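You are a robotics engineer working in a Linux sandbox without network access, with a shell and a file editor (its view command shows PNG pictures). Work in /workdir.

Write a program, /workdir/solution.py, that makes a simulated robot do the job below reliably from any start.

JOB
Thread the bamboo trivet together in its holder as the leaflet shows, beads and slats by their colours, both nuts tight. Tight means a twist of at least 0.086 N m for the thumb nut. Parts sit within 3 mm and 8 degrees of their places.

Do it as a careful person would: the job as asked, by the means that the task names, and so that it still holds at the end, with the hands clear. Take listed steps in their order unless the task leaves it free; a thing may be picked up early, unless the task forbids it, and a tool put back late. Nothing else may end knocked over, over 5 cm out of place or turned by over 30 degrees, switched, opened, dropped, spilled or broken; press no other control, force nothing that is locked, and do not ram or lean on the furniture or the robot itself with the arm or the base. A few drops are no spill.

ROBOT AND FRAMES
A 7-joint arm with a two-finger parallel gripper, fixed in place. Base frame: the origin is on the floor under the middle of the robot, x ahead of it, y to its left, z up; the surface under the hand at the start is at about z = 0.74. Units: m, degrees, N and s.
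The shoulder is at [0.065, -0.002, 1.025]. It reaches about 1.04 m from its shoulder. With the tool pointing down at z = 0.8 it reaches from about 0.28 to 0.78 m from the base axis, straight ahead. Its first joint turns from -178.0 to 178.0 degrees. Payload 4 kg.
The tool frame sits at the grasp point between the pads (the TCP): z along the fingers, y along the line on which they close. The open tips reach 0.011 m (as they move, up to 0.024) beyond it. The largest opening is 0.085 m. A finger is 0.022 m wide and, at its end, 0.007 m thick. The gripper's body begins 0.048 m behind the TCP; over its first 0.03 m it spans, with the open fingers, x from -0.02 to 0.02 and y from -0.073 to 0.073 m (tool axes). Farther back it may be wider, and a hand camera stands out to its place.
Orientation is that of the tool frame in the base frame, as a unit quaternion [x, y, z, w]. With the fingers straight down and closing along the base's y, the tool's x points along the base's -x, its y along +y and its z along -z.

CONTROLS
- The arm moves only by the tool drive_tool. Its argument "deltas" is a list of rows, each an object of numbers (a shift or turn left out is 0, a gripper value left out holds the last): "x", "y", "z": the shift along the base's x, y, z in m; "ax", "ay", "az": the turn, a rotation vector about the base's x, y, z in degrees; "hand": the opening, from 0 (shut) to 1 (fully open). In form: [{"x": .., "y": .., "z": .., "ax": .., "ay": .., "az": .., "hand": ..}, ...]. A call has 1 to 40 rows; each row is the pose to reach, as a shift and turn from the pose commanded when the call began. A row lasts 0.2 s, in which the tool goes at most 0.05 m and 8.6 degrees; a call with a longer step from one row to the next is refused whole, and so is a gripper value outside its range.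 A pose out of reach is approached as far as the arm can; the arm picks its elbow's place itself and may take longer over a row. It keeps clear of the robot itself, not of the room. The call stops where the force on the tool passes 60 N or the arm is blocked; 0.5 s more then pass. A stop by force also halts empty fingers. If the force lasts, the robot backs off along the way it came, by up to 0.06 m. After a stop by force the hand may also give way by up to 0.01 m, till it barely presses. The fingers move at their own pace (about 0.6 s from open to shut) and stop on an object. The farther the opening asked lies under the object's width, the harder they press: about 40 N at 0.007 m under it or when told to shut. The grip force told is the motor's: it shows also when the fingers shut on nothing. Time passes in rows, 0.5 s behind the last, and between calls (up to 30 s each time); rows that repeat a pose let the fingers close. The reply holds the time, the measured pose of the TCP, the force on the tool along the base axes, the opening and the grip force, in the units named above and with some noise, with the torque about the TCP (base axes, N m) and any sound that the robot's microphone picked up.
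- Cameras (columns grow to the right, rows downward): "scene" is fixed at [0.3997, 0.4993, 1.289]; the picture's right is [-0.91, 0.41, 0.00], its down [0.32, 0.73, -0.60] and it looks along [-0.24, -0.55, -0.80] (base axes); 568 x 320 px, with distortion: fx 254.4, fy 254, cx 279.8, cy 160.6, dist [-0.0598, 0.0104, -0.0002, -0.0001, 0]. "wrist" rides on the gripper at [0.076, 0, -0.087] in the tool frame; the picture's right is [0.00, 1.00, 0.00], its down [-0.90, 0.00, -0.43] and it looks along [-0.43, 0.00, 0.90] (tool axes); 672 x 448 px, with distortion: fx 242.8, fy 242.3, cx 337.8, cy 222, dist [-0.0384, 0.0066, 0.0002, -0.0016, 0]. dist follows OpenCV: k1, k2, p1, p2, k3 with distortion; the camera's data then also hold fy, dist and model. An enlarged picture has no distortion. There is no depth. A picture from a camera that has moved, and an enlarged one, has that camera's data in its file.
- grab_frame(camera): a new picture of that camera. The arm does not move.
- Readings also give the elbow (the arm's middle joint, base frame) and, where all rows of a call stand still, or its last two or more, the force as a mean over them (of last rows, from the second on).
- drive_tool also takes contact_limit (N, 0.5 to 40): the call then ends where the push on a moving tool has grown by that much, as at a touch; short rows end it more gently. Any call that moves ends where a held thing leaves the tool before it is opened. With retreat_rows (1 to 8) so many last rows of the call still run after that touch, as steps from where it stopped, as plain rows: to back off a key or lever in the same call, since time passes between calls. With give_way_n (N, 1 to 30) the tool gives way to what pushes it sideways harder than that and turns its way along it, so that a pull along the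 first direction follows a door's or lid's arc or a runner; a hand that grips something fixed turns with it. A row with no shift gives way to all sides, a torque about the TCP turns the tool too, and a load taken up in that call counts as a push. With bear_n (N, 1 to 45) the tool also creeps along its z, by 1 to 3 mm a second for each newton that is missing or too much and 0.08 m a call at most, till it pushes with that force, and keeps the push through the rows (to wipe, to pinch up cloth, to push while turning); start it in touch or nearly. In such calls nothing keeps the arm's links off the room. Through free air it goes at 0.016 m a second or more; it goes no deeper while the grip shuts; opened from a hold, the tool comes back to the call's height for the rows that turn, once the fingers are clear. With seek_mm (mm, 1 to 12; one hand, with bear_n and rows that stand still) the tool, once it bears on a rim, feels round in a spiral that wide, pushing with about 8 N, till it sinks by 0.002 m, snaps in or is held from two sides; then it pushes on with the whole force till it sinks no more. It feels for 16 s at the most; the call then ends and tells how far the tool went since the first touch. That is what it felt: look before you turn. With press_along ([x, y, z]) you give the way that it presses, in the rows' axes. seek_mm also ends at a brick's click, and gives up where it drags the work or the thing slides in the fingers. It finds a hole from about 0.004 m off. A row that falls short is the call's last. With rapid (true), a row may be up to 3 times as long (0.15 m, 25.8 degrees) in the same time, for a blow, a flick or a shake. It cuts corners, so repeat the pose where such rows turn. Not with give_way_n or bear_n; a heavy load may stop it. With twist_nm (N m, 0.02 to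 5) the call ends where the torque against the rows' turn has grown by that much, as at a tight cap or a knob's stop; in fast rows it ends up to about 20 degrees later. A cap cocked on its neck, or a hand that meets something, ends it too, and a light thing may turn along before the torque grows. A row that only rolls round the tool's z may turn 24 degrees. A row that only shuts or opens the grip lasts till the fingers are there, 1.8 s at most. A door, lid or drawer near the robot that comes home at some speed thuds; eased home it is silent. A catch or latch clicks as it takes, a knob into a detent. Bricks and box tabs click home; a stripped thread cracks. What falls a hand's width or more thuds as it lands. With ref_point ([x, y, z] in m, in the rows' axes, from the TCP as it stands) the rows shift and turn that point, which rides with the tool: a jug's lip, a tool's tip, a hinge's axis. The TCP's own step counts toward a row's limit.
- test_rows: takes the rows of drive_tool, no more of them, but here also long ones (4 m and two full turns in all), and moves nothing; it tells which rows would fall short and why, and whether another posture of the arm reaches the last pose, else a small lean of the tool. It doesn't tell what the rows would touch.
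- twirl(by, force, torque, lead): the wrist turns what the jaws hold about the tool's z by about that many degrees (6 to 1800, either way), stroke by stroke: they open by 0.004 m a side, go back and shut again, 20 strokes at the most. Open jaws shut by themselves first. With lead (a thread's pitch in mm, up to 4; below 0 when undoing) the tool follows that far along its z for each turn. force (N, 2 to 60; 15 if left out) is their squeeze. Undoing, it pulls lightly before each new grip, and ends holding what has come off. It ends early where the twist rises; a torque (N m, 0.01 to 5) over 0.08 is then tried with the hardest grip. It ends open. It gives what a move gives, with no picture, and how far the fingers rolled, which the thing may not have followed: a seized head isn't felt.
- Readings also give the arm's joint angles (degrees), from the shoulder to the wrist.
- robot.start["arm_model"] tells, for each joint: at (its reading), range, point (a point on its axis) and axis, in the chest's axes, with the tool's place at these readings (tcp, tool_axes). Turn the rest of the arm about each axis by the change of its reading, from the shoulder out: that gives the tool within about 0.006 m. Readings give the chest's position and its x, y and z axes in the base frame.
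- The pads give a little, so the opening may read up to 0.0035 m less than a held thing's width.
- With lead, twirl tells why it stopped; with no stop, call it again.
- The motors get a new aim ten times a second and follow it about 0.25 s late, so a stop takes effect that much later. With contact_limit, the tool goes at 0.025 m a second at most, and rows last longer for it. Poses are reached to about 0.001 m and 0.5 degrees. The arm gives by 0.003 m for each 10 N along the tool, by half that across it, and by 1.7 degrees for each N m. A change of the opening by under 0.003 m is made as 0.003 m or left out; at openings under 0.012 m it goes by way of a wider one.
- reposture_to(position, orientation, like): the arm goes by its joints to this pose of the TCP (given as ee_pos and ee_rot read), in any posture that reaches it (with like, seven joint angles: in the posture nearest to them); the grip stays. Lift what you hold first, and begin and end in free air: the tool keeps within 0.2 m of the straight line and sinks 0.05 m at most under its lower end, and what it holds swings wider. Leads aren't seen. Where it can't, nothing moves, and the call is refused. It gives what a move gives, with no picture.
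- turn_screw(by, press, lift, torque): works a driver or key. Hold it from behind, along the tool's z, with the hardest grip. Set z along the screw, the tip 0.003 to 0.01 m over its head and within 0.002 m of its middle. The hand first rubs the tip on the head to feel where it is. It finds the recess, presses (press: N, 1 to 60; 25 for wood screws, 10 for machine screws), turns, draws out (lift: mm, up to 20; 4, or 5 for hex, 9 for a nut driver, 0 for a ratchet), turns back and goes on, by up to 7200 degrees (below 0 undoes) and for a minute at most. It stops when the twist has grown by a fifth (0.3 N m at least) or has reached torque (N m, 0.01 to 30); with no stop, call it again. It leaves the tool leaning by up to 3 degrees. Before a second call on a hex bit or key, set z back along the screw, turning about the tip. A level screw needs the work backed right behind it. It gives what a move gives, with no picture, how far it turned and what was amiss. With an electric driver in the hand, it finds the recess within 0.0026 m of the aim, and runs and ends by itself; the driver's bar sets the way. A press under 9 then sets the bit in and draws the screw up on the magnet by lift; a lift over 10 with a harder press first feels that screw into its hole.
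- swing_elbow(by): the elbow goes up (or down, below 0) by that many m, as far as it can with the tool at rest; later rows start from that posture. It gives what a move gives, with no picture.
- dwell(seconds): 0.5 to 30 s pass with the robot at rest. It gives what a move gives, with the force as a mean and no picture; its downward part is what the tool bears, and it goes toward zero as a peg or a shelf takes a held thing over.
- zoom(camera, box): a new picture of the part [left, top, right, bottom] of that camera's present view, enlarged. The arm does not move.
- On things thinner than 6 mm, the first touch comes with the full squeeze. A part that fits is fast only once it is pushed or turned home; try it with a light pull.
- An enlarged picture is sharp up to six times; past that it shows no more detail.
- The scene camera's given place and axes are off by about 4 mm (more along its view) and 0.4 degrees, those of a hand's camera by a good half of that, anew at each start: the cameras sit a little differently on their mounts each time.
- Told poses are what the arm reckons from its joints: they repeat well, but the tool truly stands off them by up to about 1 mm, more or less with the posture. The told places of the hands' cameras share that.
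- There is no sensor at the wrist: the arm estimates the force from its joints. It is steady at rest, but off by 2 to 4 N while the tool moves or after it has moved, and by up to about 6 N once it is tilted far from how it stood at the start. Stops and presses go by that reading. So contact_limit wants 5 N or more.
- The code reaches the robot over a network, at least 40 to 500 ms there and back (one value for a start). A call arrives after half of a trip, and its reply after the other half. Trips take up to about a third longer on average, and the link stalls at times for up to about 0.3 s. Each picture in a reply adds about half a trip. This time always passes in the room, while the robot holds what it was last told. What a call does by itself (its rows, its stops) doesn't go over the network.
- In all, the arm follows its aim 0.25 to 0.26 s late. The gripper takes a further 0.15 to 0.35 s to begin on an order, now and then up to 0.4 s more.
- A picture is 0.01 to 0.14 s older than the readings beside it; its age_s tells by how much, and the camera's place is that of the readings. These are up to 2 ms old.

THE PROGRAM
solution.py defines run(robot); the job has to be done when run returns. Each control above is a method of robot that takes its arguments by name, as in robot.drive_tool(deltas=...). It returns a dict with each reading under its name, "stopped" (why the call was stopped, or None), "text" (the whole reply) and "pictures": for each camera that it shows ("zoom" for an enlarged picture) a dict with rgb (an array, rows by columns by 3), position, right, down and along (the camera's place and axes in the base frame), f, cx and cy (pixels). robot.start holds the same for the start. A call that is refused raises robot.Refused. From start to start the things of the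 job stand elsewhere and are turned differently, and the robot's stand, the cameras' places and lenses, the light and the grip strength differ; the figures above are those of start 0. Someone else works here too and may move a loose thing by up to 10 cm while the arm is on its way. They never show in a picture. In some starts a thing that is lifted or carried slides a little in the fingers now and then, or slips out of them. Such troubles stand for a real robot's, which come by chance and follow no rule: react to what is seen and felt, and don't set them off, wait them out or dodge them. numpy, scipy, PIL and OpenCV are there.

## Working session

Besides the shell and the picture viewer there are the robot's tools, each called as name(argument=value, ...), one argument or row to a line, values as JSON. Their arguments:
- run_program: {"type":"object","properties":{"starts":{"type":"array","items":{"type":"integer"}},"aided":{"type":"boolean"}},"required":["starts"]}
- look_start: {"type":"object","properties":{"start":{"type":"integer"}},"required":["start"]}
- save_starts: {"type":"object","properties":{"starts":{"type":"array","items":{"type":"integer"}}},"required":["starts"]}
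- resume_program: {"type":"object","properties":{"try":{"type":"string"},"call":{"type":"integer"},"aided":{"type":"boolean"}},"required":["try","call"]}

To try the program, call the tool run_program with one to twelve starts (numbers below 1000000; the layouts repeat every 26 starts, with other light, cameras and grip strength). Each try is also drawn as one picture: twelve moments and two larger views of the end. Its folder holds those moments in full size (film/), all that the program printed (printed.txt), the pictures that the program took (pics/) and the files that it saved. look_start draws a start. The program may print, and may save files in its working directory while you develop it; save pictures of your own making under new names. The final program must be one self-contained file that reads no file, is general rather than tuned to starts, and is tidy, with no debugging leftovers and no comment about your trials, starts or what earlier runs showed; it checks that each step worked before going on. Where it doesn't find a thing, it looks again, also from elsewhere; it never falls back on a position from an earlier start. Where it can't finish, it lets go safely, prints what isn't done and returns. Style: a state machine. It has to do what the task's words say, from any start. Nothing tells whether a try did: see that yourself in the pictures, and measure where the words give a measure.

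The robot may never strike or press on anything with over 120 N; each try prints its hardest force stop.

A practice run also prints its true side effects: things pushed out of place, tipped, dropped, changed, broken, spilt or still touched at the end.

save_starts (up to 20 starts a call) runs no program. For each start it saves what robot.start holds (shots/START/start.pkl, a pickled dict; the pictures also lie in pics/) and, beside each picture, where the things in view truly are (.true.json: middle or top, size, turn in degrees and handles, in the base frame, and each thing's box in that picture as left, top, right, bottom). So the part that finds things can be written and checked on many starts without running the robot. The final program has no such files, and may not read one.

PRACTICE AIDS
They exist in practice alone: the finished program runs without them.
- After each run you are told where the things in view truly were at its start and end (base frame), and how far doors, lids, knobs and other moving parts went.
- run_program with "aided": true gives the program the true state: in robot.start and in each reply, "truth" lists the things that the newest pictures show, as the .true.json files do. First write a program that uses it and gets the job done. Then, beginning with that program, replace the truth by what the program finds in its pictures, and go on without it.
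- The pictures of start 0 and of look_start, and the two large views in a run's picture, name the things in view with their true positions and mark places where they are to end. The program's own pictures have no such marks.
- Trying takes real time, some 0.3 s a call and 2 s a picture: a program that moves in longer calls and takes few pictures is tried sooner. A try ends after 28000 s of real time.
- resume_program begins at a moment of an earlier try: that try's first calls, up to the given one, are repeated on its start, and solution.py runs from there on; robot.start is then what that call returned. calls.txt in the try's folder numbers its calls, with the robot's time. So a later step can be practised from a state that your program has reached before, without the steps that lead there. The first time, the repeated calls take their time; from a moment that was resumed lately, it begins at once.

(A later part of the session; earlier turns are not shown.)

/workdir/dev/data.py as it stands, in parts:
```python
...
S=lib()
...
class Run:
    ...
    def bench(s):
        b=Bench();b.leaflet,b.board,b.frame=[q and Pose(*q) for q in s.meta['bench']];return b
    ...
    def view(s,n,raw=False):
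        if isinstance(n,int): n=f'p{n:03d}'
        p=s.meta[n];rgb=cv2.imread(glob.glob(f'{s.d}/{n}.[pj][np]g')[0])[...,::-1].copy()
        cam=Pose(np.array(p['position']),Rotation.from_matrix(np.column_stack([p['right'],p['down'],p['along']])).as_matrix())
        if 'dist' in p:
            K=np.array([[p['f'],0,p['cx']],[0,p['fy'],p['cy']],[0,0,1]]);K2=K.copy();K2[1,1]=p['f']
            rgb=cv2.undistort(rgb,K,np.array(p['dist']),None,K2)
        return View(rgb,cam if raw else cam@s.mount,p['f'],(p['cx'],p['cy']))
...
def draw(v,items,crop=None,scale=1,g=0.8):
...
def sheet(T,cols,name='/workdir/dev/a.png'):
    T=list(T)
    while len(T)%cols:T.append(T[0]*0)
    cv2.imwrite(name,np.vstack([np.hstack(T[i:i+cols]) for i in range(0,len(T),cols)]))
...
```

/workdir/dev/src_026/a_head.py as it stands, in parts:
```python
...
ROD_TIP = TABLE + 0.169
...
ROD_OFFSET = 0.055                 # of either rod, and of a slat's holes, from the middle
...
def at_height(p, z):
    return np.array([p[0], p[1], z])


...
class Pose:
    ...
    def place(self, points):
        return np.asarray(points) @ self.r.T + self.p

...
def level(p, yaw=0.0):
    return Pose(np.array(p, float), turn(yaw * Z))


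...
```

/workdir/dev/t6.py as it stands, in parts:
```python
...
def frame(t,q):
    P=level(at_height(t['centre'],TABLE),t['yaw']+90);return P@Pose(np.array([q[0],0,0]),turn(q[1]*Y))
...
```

run_program(
  starts=[5,13,15,16,18,19,20,21,22,23,24,25],
  aided=true,
)

```text
start 5: the program ran to its end; ended at 1356 s after 507 calls; force stops 0; side effects: none; picture: runs/026_start5/film.png
truly, at the start (base frame, m): cream bead middle [0.652, 0.103, 0.747], turned 122.0 degrees; cream bead middle [0.737, 0.17, 0.755], turned -6.0 degrees; dark slat middle [0.594, -0.424, 0.75], turned 171.0 degrees; black bead middle [0.606, 0.291, 0.747], turned 130.0 degrees; black bead middle [0.646, 0.173, 0.755], turned 9.0 degrees; pale slat middle [0.372, -0.399, 0.75], turned -92.0 degrees; cream bead middle [0.599, 0.341, 0.747], turned 61.0 degrees; cream bead middle [0.685, 0.18, 0.755], turned 0.0 degrees; dark slat middle [0.732, -0.205, 0.75], turned 78.0 degrees; black bead middle [0.595, 0.23, 0.755], turned 0.0 degrees; black bead middle [0.502, 0.056, 0.747], turned 99.0 degrees; pale slat middle [0.754, -0.383, 0.75], turned 93.0 degrees; thumb nut middle [0.415, 0.129, 0.746], turned 79.0 degrees; thumb nut middle [0.461, 0.083, 0.746], turned -102.0 degrees; trivet frame middle [0.59, -0.175, 0.827], turned -90.0 degrees
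truly, at the end (base frame, m): cream bead middle [0.591, -0.229, 0.773], turned 115.0 degrees; cream bead middle [0.59, -0.229, 0.841], turned -105.0 degrees; dark slat middle [0.59, -0.174, 0.79], turned 90.0 degrees; black bead middle [0.59, -0.229, 0.807], turned 108.0 degrees; black bead middle [0.59, -0.229, 0.875], turned 28.0 degrees; pale slat middle [0.59, -0.174, 0.824], turned -90.0 degrees; cream bead middle [0.59, -0.12, 0.841], turned 23.0 degrees; cream bead middle [0.59, -0.119, 0.773], turned -23.0 degrees; dark slat middle [0.59, -0.174, 0.858], turned 91.0 degrees; black bead middle [0.59, -0.12, 0.875], turned -23.0 degrees; black bead middle [0.59, -0.119, 0.807], turned 115.0 degrees; pale slat middle [0.59, -0.175, 0.892], turned 90.0 degrees; thumb nut middle [0.59, -0.12, 0.908], turned 45.0 degrees; thumb nut middle [0.59, -0.23, 0.908], turned -127.0 degrees; trivet frame middle [0.59, -0.175, 0.827], turned -90.0 degrees
take: stopped in row 4: the held thing left the tool; the commanded pose is now the measured one
approach: the pale slat is no longer where it was
The trivet is threaded and both nuts are tight.

start 13: the program ran to its end; ended at 1124 s after 405 calls; force stops 0; side effects: none; picture: runs/026_start13/film.png
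truly, at the start (base frame, m): cream bead middle [0.696, 0.179, 0.755], turned 95.0 degrees; cream bead middle [0.676, 0.127, 0.755], turned 41.0 degrees; dark slat middle [0.557, -0.383, 0.75], turned -73.0 degrees; black bead middle [0.639, 0.213, 0.755], turned 163.0 degrees; black bead middle [0.593, 0.173, 0.755], turned -24.0 degrees; pale slat middle [0.47, -0.345, 0.75], turned -91.0 degrees; cream bead middle [0.694, 0.396, 0.747], turned 126.0 degrees; cream bead middle [0.633, 0.128, 0.755], turned -27.0 degrees; dark slat middle [0.622, -0.34, 0.75], turned 89.0 degrees; black bead middle [0.537, 0.263, 0.755], turned -168.0 degrees; black bead middle [0.536, 0.179, 0.755], turned -115.0 degrees; pale slat middle [0.751, -0.276, 0.75], turned 54.0 degrees; thumb nut middle [0.339, 0.216, 0.746], turned -53.0 degrees; thumb nut middle [0.496, 0.303, 0.746], turned 51.0 degrees; trivet frame middle [0.54, -0.125, 0.827], turned -90.0 degrees; bead board middle [0.604, 0.171, 0.747], turned -117.0 degrees
truly, at the end (base frame, m): cream bead middle [0.54, -0.18, 0.841], turned 77.0 degrees; dark slat middle [0.54, -0.126, 0.79], turned -90.0 degrees; black bead middle [0.54, -0.071, 0.875], turned 145.0 degrees; black bead middle [0.54, -0.18, 0.807], turned -53.0 degrees; pale slat middle [0.54, -0.125, 0.824], turned -90.0 degrees; cream bead middle [0.54, -0.07, 0.841], turned 93.0 degrees; cream bead middle [0.54, -0.18, 0.773], turned -21.0 degrees; dark slat middle [0.54, -0.125, 0.858], turned 90.0 degrees; black bead middle [0.539, -0.071, 0.807], turned 158.0 degrees; black bead middle [0.54, -0.18, 0.875], turned -136.0 degrees; pale slat middle [0.54, -0.126, 0.892], turned -90.0 degrees; thumb nut middle [0.54, -0.18, 0.908], turned -103.0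 degrees; thumb nut middle [0.54, -0.07, 0.908], turned -2.0 degrees; trivet frame middle [0.54, -0.125, 0.827], turned -90.0 degrees
The trivet is threaded and both nuts are tight.

start 15: the program ran to its end; ended at 615 s after 397 calls; force stops 0; side effects: none; picture: runs/026_start15/film.png
truly, at the start (base frame, m): cream bead middle [0.647, 0.183, 0.755], turned -17.0 degrees; cream bead middle [0.74, 0.116, 0.747], turned -29.0 degrees; dark slat middle [0.556, -0.402, 0.75], turned -104.0 degrees; black bead middle [0.561, 0.209, 0.755], turned -17.0 degrees; black bead middle [0.523, 0.05, 0.747], turned -48.0 degrees; pale slat middle [0.382, -0.448, 0.75], turned 116.0 degrees; cream bead middle [0.604, 0.196, 0.755], turned -17.0 degrees; cream bead middle [0.572, -0.067, 0.747], turned 155.0 degrees; dark slat middle [0.608, -0.479, 0.75], turned -89.0 degrees; black bead middle [0.516, 0.238, 0.755], turned 106.0 degrees; black bead middle [0.49, 0.167, 0.755], turned -108.0 degrees; pale slat middle [0.709, -0.386, 0.75], turned 32.0 degrees; thumb nut middle [0.457, 0.254, 0.754], turned 89.0 degrees; thumb nut middle [0.463, 0.205, 0.754], turned 83.0 degrees; trivet frame middle [0.54, -0.225, 0.827], turned -90.0 degrees
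truly, at the end (base frame, m): cream bead middle [0.54, -0.281, 0.773], turned -28.0 degrees; cream bead middle [0.74, 0.116, 0.747], turned -29.0 degrees; dark slat middle [0.621, -0.168, 0.75], turned -79.0 degrees; black bead middle [0.561, 0.209, 0.755], turned -17.0 degrees; black bead middle [0.523, 0.05, 0.747], turned -48.0 degrees; pale slat middle [0.382, -0.448, 0.75], turned 116.0 degrees; cream bead middle [0.54, -0.171, 0.773], turned -32.0 degrees; cream bead middle [0.572, -0.067, 0.747], turned 155.0 degrees; dark slat middle [0.608, -0.479, 0.75], turned -89.0 degrees; black bead middle [0.516, 0.238, 0.755], turned 106.0 degrees; black bead middle [0.49, 0.167, 0.755], turned -108.0 degrees; pale slat middle [0.709, -0.386, 0.75], turned 32.0 degrees; thumb nut middle [0.457, 0.254, 0.754], turned 89.0 degrees; thumb nut middle [0.463, 0.205, 0.754], turned 83.0 degrees; trivet frame middle [0.54, -0.225, 0.828], turned -90.0 degrees
thread: the dark slat met the rod's tip
thread: the dark slat met the rod's tip
thread: the dark slat met the rod's tip
thread: the dark slat met the rod's tip
thread: the dark slat met the rod's tip
thread: the dark slat met the rod's tip
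thread: the dark slat met the rod's tip
thread: the dark slat met the rod's tip
thread: the dark slat met the rod's tip
thread: the dark slat met the rod's tip
thread: the dark slat met the rod's tip
thread: the dark slat met the rod's tip
Not done: dark slat, black bead, black bead, pale slat, cream bead, cream bead, dark slat, black bead, black bead, pale slat, thumb nut, thumb nut.

start 16: the program ran to its end; ended at 1208 s after 520 calls; force stops 0; side effects: none; picture: runs/026_start16/film.png
truly, at the start (base frame, m): cream bead middle [0.92, 0.151, 0.747], turned -153.0 degrees; cream bead middle [0.718, 0.201, 0.755], turned 155.0 degrees; dark slat middle [0.59, -0.363, 0.75], turned -87.0 degrees; black bead middle [0.544, 0.146, 0.747], turned 103.0 degrees; pale slat middle [0.494, -0.101, 0.75], turned 110.0 degrees; cream bead middle [0.685, 0.28, 0.755], turned 0.0 degrees; cream bead middle [0.788, 0.048, 0.747], turned 159.0 degrees; dark slat middle [0.515, -0.347, 0.75], turned -62.0 degrees; black bead middle [0.595, 0.28, 0.755], turned 0.0 degrees; black bead middle [0.565, 0.037, 0.747], turned -74.0 degrees; pale slat middle [0.678, -0.439, 0.75], turned 118.0 degrees; thumb nut middle [0.494, 0.295, 0.746], turned 28.0 degrees; thumb nut middle [0.55, 0.23, 0.754], turned 0.0 degrees; bead board middle [0.64, 0.255, 0.747], turned -90.0 degrees; trivet frame middle [0.59, -0.125, 0.827], turned -90.0 degrees
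truly, at the end (base frame, m): cream bead middle [0.591, -0.18, 0.773], turned 147.0 degrees; dark slat middle [0.59, -0.125, 0.858], turned -90.0 degrees; black bead middle [0.59, -0.07, 0.807], turned -24.0 degrees; black bead middle [0.59, -0.07, 0.875], turned 68.0 degrees; pale slat middle [0.59, -0.124, 0.824], turned 90.0 degrees; cream bead middle [0.591, -0.179, 0.841], turned -23.0 degrees; cream bead middle [0.59, -0.07, 0.841], turned 158.0 degrees; dark slat middle [0.59, -0.125, 0.79], turned -90.0 degrees; black bead middle [0.591, -0.18, 0.875], turned -24.0 degrees; black bead middle [0.59, -0.179, 0.807], turned -70.0 degrees; pale slat middle [0.591, -0.125, 0.892], turned 90.0 degrees; thumb nut middle [0.59, -0.18, 0.908], turned -46.0 degrees; thumb nut middle [0.59, -0.07, 0.908], turned -65.0 degrees; trivet frame middle [0.59, -0.125, 0.827], turned -90.0 degrees
align: stopped in row 6: the held thing left the tool; the commanded pose is now the measured one
check: the black bead is not on the rods
take: stopped in row 4: the held thing left the tool; the commanded pose is now the measured one
The trivet is threaded and both nuts are tight.

start 18: the program ran to its end; ended at 1112 s after 426 calls; force stops 0; side effects: none; picture: runs/026_start18/film.png
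truly, at the start (base frame, m): cream bead middle [0.719, 0.207, 0.747], turned -31.0 degrees; cream bead middle [0.813, -0.02, 0.747], turned -85.0 degrees; dark slat middle [0.671, -0.342, 0.75], turned -108.0 degrees; black bead middle [0.52, 0.184, 0.755], turned 29.0 degrees; black bead middle [0.534, 0.124, 0.755], turned 103.0 degrees; pale slat middle [0.426, -0.415, 0.75], turned -88.0 degrees; cream bead middle [0.593, 0.15, 0.755], turned 0.0 degrees; cream bead middle [0.572, 0.108, 0.755], turned -118.0 degrees; dark slat middle [0.544, -0.428, 0.75], turned 62.0 degrees; black bead middle [0.496, 0.214, 0.755], turned -19.0 degrees; black bead middle [0.474, 0.045, 0.747], turned -60.0 degrees; pale slat middle [0.78, -0.454, 0.75], turned 178.0 degrees; thumb nut middle [0.454, 0.229, 0.754], turned -19.0 degrees; thumb nut middle [0.453, -0.061, 0.746], turned 71.0 degrees; bead board middle [0.531, 0.176, 0.747], turned -109.0 degrees
truly, at the end (base frame, m): cream bead middle [0.54, -0.28, 0.841], turned -67.0 degrees; cream bead middle [0.54, -0.171, 0.841], turned -83.0 degrees; dark slat middle [0.541, -0.226, 0.858], turned -90.0 degrees; black bead middle [0.54, -0.28, 0.875], turned 24.0 degrees; black bead middle [0.54, -0.17, 0.807], turned 89.0 degrees; pale slat middle [0.54, -0.225, 0.824], turned -90.0 degrees; dark slat middle [0.54, -0.225, 0.79], turned 90.0 degrees; black bead middle [0.541, -0.17, 0.875], turned -46.0 degrees; black bead middle [0.54, -0.28, 0.807], turned -23.0 degrees; pale slat middle [0.541, -0.226, 0.892], turned 90.0 degrees; thumb nut middle [0.54, -0.28, 0.908], turned -87.0 degrees; thumb nut middle [0.54, -0.17, 0.908], turned 41.0 degrees; trivet frame middle [0.54, -0.225, 0.827], turned -90.0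 degrees
The trivet is threaded and both nuts are tight.

start 19: the program ran to its end; ended at 1272 s after 474 calls; force stops 0; side effects: none; picture: runs/026_start19/film.png
truly, at the start (base frame, m): cream bead middle [0.647, 0.21, 0.747], turned -23.0 degrees; cream bead middle [0.753, -0.002, 0.747], turned 11.0 degrees; dark slat middle [0.604, -0.502, 0.75], turned 64.0 degrees; black bead middle [0.71, 0.188, 0.747], turned 13.0 degrees; black bead middle [0.686, -0.051, 0.747], turned -49.0 degrees; pale slat middle [0.311, -0.356, 0.75], turned -135.0 degrees; cream bead middle [0.608, 0.135, 0.755], turned 110.0 degrees; cream bead middle [0.576, -0.037, 0.747], turned -17.0 degrees; dark slat middle [0.667, -0.265, 0.75], turned 32.0 degrees; black bead middle [0.44, 0.205, 0.747], turned -138.0 degrees; black bead middle [0.617, -0.059, 0.747], turned -27.0 degrees; pale slat middle [0.786, -0.416, 0.75], turned -61.0 degrees; thumb nut middle [0.434, 0.07, 0.746], turned 162.0 degrees; thumb nut middle [0.48, 0.059, 0.754], turned -10.0 degrees; bead board middle [0.59, 0.105, 0.747], turned -90.0 degrees; trivet frame middle [0.54, -0.275, 0.827], turned -90.0 degrees
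truly, at the end (base frame, m): cream bead middle [0.54, -0.329, 0.841], turned 11.0 degrees; dark slat middle [0.54, -0.275, 0.858], turned 90.0 degrees; black bead middle [0.541, -0.33, 0.875], turned -3.0 degrees; black bead middle [0.54, -0.22, 0.807], turned -45.0 degrees; pale slat middle [0.54, -0.274, 0.824], turned -90.0 degrees; cream bead middle [0.54, -0.33, 0.773], turned 95.0 degrees; cream bead middle [0.54, -0.22, 0.841], turned -21.0 degrees; dark slat middle [0.54, -0.274, 0.79], turned -90.0 degrees; black bead middle [0.54, -0.22, 0.875], turned -128.0 degrees; black bead middle [0.54, -0.329, 0.807], turned -22.0 degrees; pale slat middle [0.54, -0.275, 0.892], turned -90.0 degrees; thumb nut middle [0.54, -0.22, 0.908], turned 115.0 degrees; thumb nut middle [0.54, -0.33, 0.908], turned -130.0 degrees; trivet frame middle [0.54, -0.275, 0.827], turned -90.0 degrees
approach: the pale slat is no longer where it was
The trivet is threaded and both nuts are tight.

start 20: the program ran to its end; ended at 1123 s after 457 calls; force stops 0; side effects: none; picture: runs/026_start20/film.png
truly, at the start (base frame, m): cream bead middle [0.776, 0.252, 0.747], turned 141.0 degrees; cream bead middle [0.781, 0.073, 0.747], turned -31.0 degrees; dark slat middle [0.595, -0.439, 0.75], turned 116.0 degrees; black bead middle [0.613, 0.27, 0.755], turned 150.0 degrees; black bead middle [0.652, 0.107, 0.747], turned -163.0 degrees; pale slat middle [0.373, -0.273, 0.75], turned 70.0 degrees; cream bead middle [0.688, 0.225, 0.755], turned -90.0 degrees; cream bead middle [0.55, 0.027, 0.747], turned -133.0 degrees; dark slat middle [0.714, -0.387, 0.75], turned -64.0 degrees; black bead middle [0.579, 0.242, 0.755], turned -112.0 degrees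; black bead middle [0.677, -0.048, 0.747], turned -122.0 degrees; pale slat middle [0.792, -0.218, 0.75], turned 112.0 degrees; thumb nut middle [0.491, 0.28, 0.748], turned 91.0 degrees; thumb nut middle [0.494, 0.012, 0.746], turned 40.0 degrees
truly, at the end (base frame, m): cream bead middle [0.59, -0.12, 0.773], turned 115.0 degrees; cream bead middle [0.59, -0.12, 0.841], turned -35.0 degrees; dark slat middle [0.59, -0.175, 0.79], turned 90.0 degrees; black bead middle [0.59, -0.12, 0.807], turned 133.0 degrees; black bead middle [0.59, -0.23, 0.807], turned -172.0 degrees; pale slat middle [0.59, -0.175, 0.824], turned 90.0 degrees; cream bead middle [0.59, -0.23, 0.841], turned -111.0 degrees; cream bead middle [0.59, -0.23, 0.773], turned -134.0 degrees; dark slat middle [0.59, -0.175, 0.858], turned -90.0 degrees; black bead middle [0.59, -0.12, 0.875], turned -136.0 degrees; black bead middle [0.59, -0.23, 0.875], turned -86.0 degrees; pale slat middle [0.59, -0.175, 0.892], turned 90.0 degrees; thumb nut middle [0.59, -0.12, 0.908], turned 44.0 degrees; thumb nut middle [0.59, -0.23, 0.908], turned 35.0 degrees; trivet frame middle [0.59, -0.175, 0.827], turned -90.0 degrees
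The trivet is threaded and both nuts are tight.

start 21: the program ran to its end; ended at 1177 s after 431 calls; force stops 0; side effects: none; picture: runs/026_start21/film.png
truly, at the start (base frame, m): cream bead middle [0.7, 0.167, 0.747], turned 40.0 degrees; cream bead middle [0.673, 0.08, 0.755], turned 119.0 degrees; dark slat middle [0.575, -0.482, 0.75], turned -89.0 degrees; black bead middle [0.553, 0.117, 0.755], turned -72.0 degrees; black bead middle [0.578, 0.062, 0.755], turned -139.0 degrees; pale slat middle [0.464, -0.353, 0.75], turned 82.0 degrees; cream bead middle [0.595, 0.166, 0.747], turned -70.0 degrees; cream bead middle [0.624, 0.072, 0.755], turned -97.0 degrees; dark slat middle [0.702, -0.328, 0.75], turned -104.0 degrees; black bead middle [0.411, 0.187, 0.747], turned -56.0 degrees; black bead middle [0.443, -0.045, 0.747], turned 165.0 degrees; pale slat middle [0.772, -0.408, 0.75], turned -75.0 degrees; thumb nut middle [0.591, 0.207, 0.746], turned 76.0 degrees; thumb nut middle [0.333, 0.056, 0.746], turned 133.0 degrees; trivet frame middle [0.54, -0.275, 0.827], turned -90.0 degrees
truly, at the end (base frame, m): cream bead middle [0.54, -0.329, 0.841], turned 24.0 degrees; cream bead middle [0.539, -0.22, 0.773], turned 115.0 degrees; dark slat middle [0.54, -0.275, 0.79], turned -90.0 degrees; black bead middle [0.54, -0.22, 0.875], turned -81.0 degrees; black bead middle [0.54, -0.329, 0.875], turned -141.0 degrees; pale slat middle [0.54, -0.275, 0.824], turned 90.0 degrees; cream bead middle [0.54, -0.22, 0.841], turned -87.0 degrees; dark slat middle [0.54, -0.275, 0.858], turned -90.0 degrees; black bead middle [0.539, -0.22, 0.807], turned -28.0 degrees; black bead middle [0.54, -0.329, 0.807], turned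 -112.0 degrees; pale slat middle [0.54, -0.275, 0.892], turned -90.0 degrees; thumb nut middle [0.54, -0.33, 0.908], turned 39.0 degrees; thumb nut middle [0.54, -0.22, 0.908], turned 109.0 degrees; trivet frame middle [0.54, -0.275, 0.827], turned -90.0 degrees
The trivet is threaded and both nuts are tight.

start 22: the program ran to its end; ended at 1347 s after 518 calls; force stops 0; side effects: none; picture: runs/026_start22/film.png
truly, at the start (base frame, m): cream bead middle [0.609, 0.271, 0.747], turned -150.0 degrees; dark slat middle [0.569, -0.458, 0.75], turned -81.0 degrees; black bead middle [0.496, 0.279, 0.747], turned 129.0 degrees; pale slat middle [0.341, -0.352, 0.75], turned 107.0 degrees; cream bead middle [0.594, 0.194, 0.755], turned 147.0 degrees; cream bead middle [0.512, -0.069, 0.747], turned 103.0 degrees; dark slat middle [0.611, -0.243, 0.75], turned -64.0 degrees; black bead middle [0.535, 0.163, 0.755], turned -118.0 degrees; black bead middle [0.545, 0.13, 0.755], turned 0.0 degrees; pale slat middle [0.741, -0.346, 0.75], turned 119.0 degrees; thumb nut middle [0.376, 0.152, 0.746], turned 126.0 degrees; thumb nut middle [0.381, 0.09, 0.746], turned 80.0 degrees; trivet frame middle [0.54, -0.225, 0.827], turned -90.0 degrees; bead board middle [0.59, 0.155, 0.747], turned -90.0 degrees
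truly, at the end (base frame, m): cream bead middle [0.54, -0.28, 0.841], turned -156.0 degrees; cream bead middle [0.54, -0.28, 0.773], turned -146.0 degrees; dark slat middle [0.54, -0.225, 0.79], turned -90.0 degrees; black bead middle [0.54, -0.171, 0.807], turned 99.0 degrees; black bead middle [0.54, -0.28, 0.807], turned 173.0 degrees; pale slat middle [0.54, -0.225, 0.824], turned 90.0 degrees; cream bead middle [0.54, -0.17, 0.773], turned 121.0 degrees; cream bead middle [0.54, -0.17, 0.841], turned 158.0 degrees; dark slat middle [0.54, -0.225, 0.858], turned -90.0 degrees; black bead middle [0.54, -0.171, 0.875], turned 55.0 degrees; black bead middle [0.54, -0.28, 0.875], turned -25.0 degrees; pale slat middle [0.54, -0.226, 0.892], turned 90.0 degrees; thumb nut middle [0.54, -0.17, 0.908], turned 97.0 degrees; thumb nut middle [0.54, -0.28, 0.908], turned 59.0 degrees; trivet frame middle [0.54, -0.225, 0.827], turned -90.0 degrees
align: stopped in row 10: the held thing left the tool; the commanded pose is now the measured one
check: the black bead is not on the rods
The trivet is threaded and both nuts are tight.

start 23: the program ran to its end; ended at 1209 s after 435 calls; force stops 0; side effects: none; picture: runs/026_start23/film.png
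truly, at the start (base frame, m): cream bead middle [0.759, 0.301, 0.747], turned 76.0 degrees; cream bead middle [0.746, 0.111, 0.747], turned -157.0 degrees; dark slat middle [0.598, -0.384, 0.75], turned -90.0 degrees; black bead middle [0.612, 0.309, 0.747], turned -2.0 degrees; black bead middle [0.645, 0.212, 0.755], turned -59.0 degrees; pale slat middle [0.384, -0.339, 0.75], turned -51.0 degrees; cream bead middle [0.719, 0.302, 0.747], turned 17.0 degrees; cream bead middle [0.723, 0.169, 0.755], turned -82.0 degrees; dark slat middle [0.678, -0.369, 0.75], turned -126.0 degrees; black bead middle [0.525, 0.292, 0.747], turned -149.0 degrees; black bead middle [0.638, 0.049, 0.747], turned -129.0 degrees; pale slat middle [0.805, -0.137, 0.75], turned 174.0 degrees; thumb nut middle [0.526, 0.254, 0.754], turned 166.0 degrees; thumb nut middle [0.537, 0.217, 0.754], turned -95.0 degrees; bead board middle [0.64, 0.205, 0.747], turned -90.0 degrees
truly, at the end (base frame, m): cream bead middle [0.59, -0.12, 0.841], turned -162.0 degrees; dark slat middle [0.59, -0.175, 0.79], turned -90.0 degrees; black bead middle [0.59, -0.12, 0.807], turned -29.0 degrees; black bead middle [0.59, -0.12, 0.875], turned -105.0 degrees; pale slat middle [0.59, -0.175, 0.824], turned -90.0 degrees; cream bead middle [0.59, -0.229, 0.841], turned -9.0 degrees; cream bead middle [0.59, -0.229, 0.773], turned -99.0 degrees; dark slat middle [0.59, -0.175, 0.858], turned 90.0 degrees; black bead middle [0.59, -0.229, 0.875], turned 154.0 degrees; black bead middle [0.59, -0.23, 0.807], turned -133.0 degrees; pale slat middle [0.59, -0.175, 0.892], turned 90.0 degrees; thumb nut middle [0.59, -0.12, 0.908], turned 121.0 degrees; thumb nut middle [0.59, -0.23, 0.908], turned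 -129.0 degrees; trivet frame middle [0.59, -0.175, 0.827], turned -90.0 degrees
The trivet is threaded and both nuts are tight.

start 24: the program ran to its end; ended at 1180 s after 432 calls; force stops 0; side effects: none; picture: runs/026_start24/film.png
truly, at the start (base frame, m): cream bead middle [0.644, 0.295, 0.747], turned 8.0 degrees; cream bead middle [0.738, -0.003, 0.747], turned 173.0 degrees; dark slat middle [0.508, -0.363, 0.75], turned -92.0 degrees; black bead middle [0.583, 0.063, 0.755], turned 27.0 degrees; pale slat middle [0.513, -0.54, 0.75], turned 110.0 degrees; cream bead middle [0.704, 0.264, 0.747], turned 124.0 degrees; cream bead middle [0.606, 0.082, 0.755], turned 142.0 degrees; dark slat middle [0.638, -0.424, 0.75], turned -95.0 degrees; black bead middle [0.52, 0.087, 0.755], turned 27.0 degrees; black bead middle [0.523, 0.051, 0.755], turned 25.0 degrees; pale slat middle [0.731, -0.441, 0.75], turned 95.0 degrees; thumb nut middle [0.467, 0.049, 0.754], turned 84.0 degrees; thumb nut middle [0.499, -0.005, 0.754], turned 16.0 degrees; bead board middle [0.571, 0.085, 0.747], turned -63.0 degrees; trivet frame middle [0.59, -0.225, 0.827], turned -90.0 degrees
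truly, at the end (base frame, m): cream bead middle [0.59, -0.28, 0.841], turned -21.0 degrees; cream bead middle [0.59, -0.17, 0.841], turned 164.0 degrees; dark slat middle [0.59, -0.225, 0.79], turned -90.0 degrees; black bead middle [0.59, -0.28, 0.875], turned -55.0 degrees; black bead middle [0.59, -0.171, 0.875], turned 11.0 degrees; pale slat middle [0.59, -0.225, 0.824], turned 90.0 degrees; cream bead middle [0.59, -0.17, 0.773], turned 109.0 degrees; dark slat middle [0.59, -0.225, 0.858], turned -90.0 degrees; black bead middle [0.59, -0.17, 0.807], turned 31.0 degrees; black bead middle [0.59, -0.28, 0.807], turned 36.0 degrees; pale slat middle [0.59, -0.226, 0.892], turned 90.0 degrees; thumb nut middle [0.59, -0.17, 0.908], turned 63.0 degrees; thumb nut middle [0.59, -0.28, 0.908], turned -26.0 degrees; trivet frame middle [0.59, -0.225, 0.827], turned -90.0 degrees; bead board middle [0.571, 0.085, 0.747], turned -63.0 degrees
The trivet is threaded and both nuts are tight.

start 25: the program ran to its end; ended at 320 s after 209 calls; force stops 0; side effects: none; picture: runs/026_start25/film.png
truly, at the start (base frame, m): cream bead middle [0.797, 0.264, 0.747], turned 28.0 degrees; dark slat middle [0.596, -0.379, 0.75], turned 102.0 degrees; black bead middle [0.64, 0.28, 0.755], turned 0.0 degrees; black bead middle [0.654, 0.138, 0.747], turned -42.0 degrees; pale slat middle [0.457, -0.354, 0.75], turned -82.0 degrees; cream bead middle [0.606, 0.324, 0.747], turned -121.0 degrees; cream bead middle [0.644, 0.07, 0.747], turned -53.0 degrees; dark slat middle [0.733, -0.202, 0.75], turned 124.0 degrees; black bead middle [0.586, 0.261, 0.755], turned -177.0 degrees; black bead middle [0.518, 0.009, 0.747], turned 35.0 degrees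; pale slat middle [0.753, -0.401, 0.75], turned -75.0 degrees; thumb nut middle [0.55, 0.28, 0.754], turned 0.0 degrees; thumb nut middle [0.531, 0.214, 0.754], turned -1.0 degrees; trivet frame middle [0.59, -0.125, 0.827], turned -90.0 degrees
truly, at the end (base frame, m): cream bead middle [0.797, 0.264, 0.747], turned 28.0 degrees; dark slat middle [0.596, -0.379, 0.75], turned 102.0 degrees; black bead middle [0.64, 0.28, 0.755], turned 0.0 degrees; black bead middle [0.654, 0.138, 0.747], turned -42.0 degrees; pale slat middle [0.457, -0.354, 0.75], turned -82.0 degrees; cream bead middle [0.606, 0.324, 0.747], turned -121.0 degrees; cream bead middle [0.525, -0.278, 0.747], turned 93.0 degrees; dark slat middle [0.733, -0.202, 0.75], turned 124.0 degrees; black bead middle [0.586, 0.261, 0.755], turned -177.0 degrees; black bead middle [0.518, 0.009, 0.747], turned 35.0 degrees; pale slat middle [0.753, -0.401, 0.75], turned -75.0 degrees; thumb nut middle [0.55, 0.28, 0.754], turned 0.0 degrees; thumb nut middle [0.531, 0.214, 0.754], turned -1.0 degrees; trivet frame middle [0.59, -0.125, 0.827], turned -90.0 degrees
align: the rod's tip was not made out
align: the rod's tip was not made out
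align: the rod's tip was not made out
align: the rod's tip was not made out
align: the rod's tip was not made out
align: the rod's tip was not made out
align: the rod's tip was not made out
align: the rod's tip was not made out
align: the rod's tip was not made out
align: the rod's tip was not made out
align: the rod's tip was not made out
align: the rod's tip was not made out
Not done: cream bead, cream bead, dark slat, black bead, black bead, pale slat, cream bead, cream bead, dark slat, black bead, black bead, pale slat, thumb nut, thumb nut.
```

```bash
cd /workdir/dev; grep -n -m3 -B24 "MISHAP" ../runs/026_start15/log.txt | head -56 | sed 's/ q \[.*\]//; s/, / /g' | cut -c1-135; echo; grep -E "^(pads|frame|rod|held)" ../runs/026_start25/log.txt | cut -c1-80 | head -16
```

```text
148-  #99 zoom ('dark slat' [0.621 -0.175 0.75] -79.0 0)
149-again <dark slat [624.3 -196.2 750.0] t0 h-79 s0.72>
150-STATE TAKE [('dark slat' 0)]
151-  #100 197.7 drive 2 [624.6 -195.9 789.3] [-79.1 0.2 -0.0] F [-0.7 0.9 0.4] w 0.0315 0
152-  #101 199.7 drive 6 [624.2 -196.2 766.6] [-79.1 0.2 -0.0] F [0.1 0.2 1.2] w 0.0315 0
153-  #102 201.6 drive 3 [624.3 -196.3 766.9] [-79.1 0.2 -0.0] F [0.2 0.1 1.2] w 0.0141 37
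154-  #103 203.1 drive 4 [624.2 -196.3 807.0] [-79.1 0.2 -0.0] F [0.2 0.9 0.1] w 0.0141 36.6
155-STATE ALIGN [('dark slat' 0)]
156-  #104 204.9 drive 5 [624.0 -196.4 927.3] [-79.1 0.2 -0.0] F [-0.9 0.5 0.1] w 0.0141 36.7
157-  #105 206.9 drive 6 [538.9 -225.6 993.9] [-89.8 -0.1 0.2] F [-0.9 1.6 1.0] w 0.0141 36.9
158-  #106 zoom ('dark slat' [0.539 -0.204 0.977] -90.0 0)
159-held 0.6304 [ 1.87  0.33 19.37] 1.916
160-  #107 zoom ('dark slat' [0.539 -0.204 0.976] -90.0 0)
161-  #108 zoom ('dark slat' [0.539 -0.204 0.976] -90.0 0)
162-held 0.596 [ 1.77  0.43 17.55] 1.482
163-  #109 210.2 drive 5 [520.6 -113.8 948.3] [-89.8 -1.5 0.2] F [0.5 1.3 0.6] w 0.0141 37
164-  #110 zoom ('dark slat' [0.521 -0.092 0.932] -90.0 2)
165-rod 0.6258 [ 0.1  -1.38  0.  ]
166-  #111 212.1 drive 4 [521.7 -224.4 947.8] [-90.0 -1.5 0.1] F [0.1 -0.8 0.5] w 0.0141 37.5
167-  #112 zoom ('dark slat' [0.522 -0.202 0.932] -90.0 2)
168-rod 0.7226 [-0.91 -1.09  0.  ]
169-  #113 214.1 drive 4 [539.1 -225.5 939.6] [-90.3 -1.4 0.2] F [-0.2 0.3 0.5] w 0.0141 36.6
170-STATE THREAD [('dark slat' 0)]
171-  #114 215.7 drive 25 [540.3 -225.5 936.4] [-90.3 -1.3 0.3] F [-0.7 0.3 1.9] w 0.0141 36.4 stopped in row 4: the force on the tool 
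172:MISHAP the dark slat met the rod's tip
--
197-  #130 zoom ('dark slat' [0.621 -0.172 0.75] -79.0 0)
198-again <dark slat [625.1 -199.5 750.0] t0 h-79 s0.67>
199-STATE TAKE [('dark slat' 0)]
200-  #131 240.5 drive 2 [625.2 -200.1 788.9] [-79.4 -0.2 0.0] F [0.4 2.3 0.2] w 0.0315 0
201-  #132 242.4 drive 6 [625.4 -199.5 766.8] [-79.4 -0.2 0.0] F [0.4 2.3 1.0] w 0.0315 0
202-  #133 244.2 drive 3 [625.5 -199.5 767.2] [-79.4 -0.2 0.0] F [0.0 2.8 1.7] w 0.0141 36.9
203-  #134 245.7 drive 4 [625.2 -199.7 807.4] [-79.4 -0.2 0.0] F [-1.5 0.6 -0.5] w 0.0141 37.3
204-STATE ALIGN [('dark slat' 0)]
205-  #135 247.4 drive 5 [625.4 -199.6 927.4] [-79.4 -0.1 -0.1] F [-0.1 -0.3 0.0] w 0.0141 37.3
206-  #136 249.4 drive 6 [538.9 -226.2 993.5] [-90.4 0.5 0.0] F [0.3 -0.2 -0.1] w 0.0141 37.3
207-  #137 zoom ('dark slat' [0.539 -0.198 0.977] -90.0 1)
208-held 0.6074 [ 2.45  0.46 16.41] 2.24
209-  #138 zoom ('dark slat' [0.539 -0.198 0.977] -90.0 1)
210-  #139 zoom ('dark slat' [0.539 -0.198 0.976] -90.0 1)
211-held 0.575 [ 2.43  0.53 15.17] 2.25
212-  #140 252.9 drive 5 [521.7 -114.6 946.0] [-90.5 -2.3 -0.1] F [-0.4 1.0 0.7] w 0.0141 36.2
213-  #141 zoom ('dark slat' [0.523 -0.086 0.93] -91.0 2)
214-rod 0.604 [-0.25  0.29  0.  ]
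215-  #142 255.1 drive 4 [521.0 -225.2 946.6] [-90.7 -2.1 0.2] F [0.3 1.3 0.3] w 0.0141 36.4
216-  #143 zoom ('dark slat' [0.522 -0.196 0.93] -91.0 2)
217-rod 0.6641 [0.04 0.24 0.  ]
218-  #144 257.1 drive 4 [539.5 -224.3 937.0] [-90.7 -2.1 0.2] F [-1.0 1.2 1.1] w 0.0141 36.5
219-STATE THREAD [('dark slat' 0)]
220-  #145 258.5 drive 25 [539.8 -224.3 933.5] [-90.7 -2.1 0.2] F [-1.1 1.3 1.6] w 0.0141 36.6 stopped in row 4: the force on the tool 
221:MISHAP the dark slat met the rod's tip
222-STATE RECOVER [('dark slat' 0)]
223-  #146 260.3 dwell 0 [539.0 -224.6 933.7] [-90.7 -2.1 0.2] F [-0.7 1.9 1.1] w 0.0141 37
224-  #147 262.2 drive 6 [539.2 -224.1 974.2] [-90.7 -2.1 0.2] F [-0.6 1.7 0.8] w 0.0141 37.4
225-  #148 263.4 drive 2 [539.1 -223.8 994.4] [-90.7 -2.1 0.2] F [0.1 1.3 1.0] w 0.0141 37
226-STATE ALIGN [('dark slat' 0)]

pads 0.9427 [-1.78  0.67 -2.28]
frame? 0 -0.1145
frame? 0 0.08549
frame? 0.9999 1.124
frame [ 0.59 -0.13  0.77] 90.32 <dark slat [736.3, -200.6, 750.0] t0 h124 s0.73>
held 0.6938 [-7.12 -0.08 22.24] 0
rod 0.2629 [-3.64 -6.07  0.  ]
held 0.6868 [-7.52 -0.11 21.89] 0
rod 0.2855 [-4.43 -5.88  0.  ]
held 0.7001 [-6.93  0.22 20.42] 0
rod 0.2639 [-3.7  -5.86  0.  ]
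held 0.727 [-6.89  0.35 20.82] 0
rod 0.2977 [-4.25 -5.76  0.  ]
held 0.7681 [-6.06  0.32 21.21] 0
rod 0.2901 [-4.78 -6.08  0.  ]
held 0.7505 [-6.06  0.37 20.85] 0
```

```bash
cd /workdir/dev && grep -E "^(chosen <dark|again|parking)|zoom \('dark" ../runs/026_start15/log.txt | head -8 | cut -c1-140; grep -m1 "^frame " ../runs/026_start15/log.txt | cut -c1-300; grep -m2 -B2 "^rod" ../runs/026_start25/log.txt | cut -c1-100; python3 - <<'E'
from data import *
import re
S.dbg=print
r=Run('026_start25');L=open(r.d+'/log.txt').read().split('\n')
n=[int(re.match(r'  #(\d+)',L[i-1])[1]) for i,l in enumerate(L) if l.startswith('rod')][0]
b=r.bench();tip=at_height(b.frame.place(-ROD_OFFSET*X),ROD_TIP);print(b.frame.p*1000,tip*1000)
q=Run('026_start15')
sheet([draw(r.view(n),[(rod_outline,level(tip))]),draw(q.view(99),[(slat_outline,level((.6243,-.1962,.75),-79))])],2)
E
```

```text
chosen <dark slat [550.3, -422.6, 750.0] t0 h76 s0.81> [-104.2   -0.    -0. ] 0.031
  #81 zoom ('dark slat', [0.556, -0.402, 0.75], -104.0, 0)
again <dark slat [550.2, -422.1, 750.0] t0 h76 s0.65>
  #88 zoom ('dark slat', [0.539, -0.204, 0.976], -90.0, 0)
  #89 zoom ('dark slat', [0.539, -0.204, 0.976], -90.0, 0)
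  #90 zoom ('dark slat', [0.539, -0.204, 0.976], -90.0, 0)
parking <dark slat [625.0, -195.3, 750.0] t0 h-79 s1.00> [-79.07  -0.    -0.  ]
chosen <dark slat [625.0, -195.3, 750.0] t0 h-79 s1.00> [-79.07  -0.    -0.  ] 0.031
frame [ 0.54 -0.23  0.77] 90.1 <dark slat [607.5, -478.2, 750.0] t0 h91 s0.88> <dark slat [550.3, -422.6, 750.0] t0 h76 s0.81> <pale slat [381.5, -448.1, 750.0] t0 h116 s0.94> <pale slat [708.6, -385.3, 750.0] t0 h32 s0.97> <cream bead [646.0, 182.2, 755.0] t0 h0 s0.87> <cream bead [603.0, 195.2, 75
  #36 63.8 drive 3 [565.4, -187.7, 950.1] [0.4, 36.9, -0.1] F [-0.6, 1.7, -1.3] w 0.0136 34 q [-54, 
  #37 zoom ('cream bead', [0.572, -0.189, 0.929], -60.0, 0)
rod 0.2629 [-3.64 -6.07  0.  ]
--
  #42 70.2 drive 3 [566.1, -187.9, 949.9] [0.4, 37.2, 0.2] F [-0.5, 0.8, -2.8] w 0.0136 33.5 q [-55,
  #43 zoom ('cream bead', [0.573, -0.189, 0.929], -60.0, 0)
rod 0.2855 [-4.43 -5.88  0.  ]
[ 591.97 -132.77  766.  ] [ 592.27 -187.77  909.  ]
```

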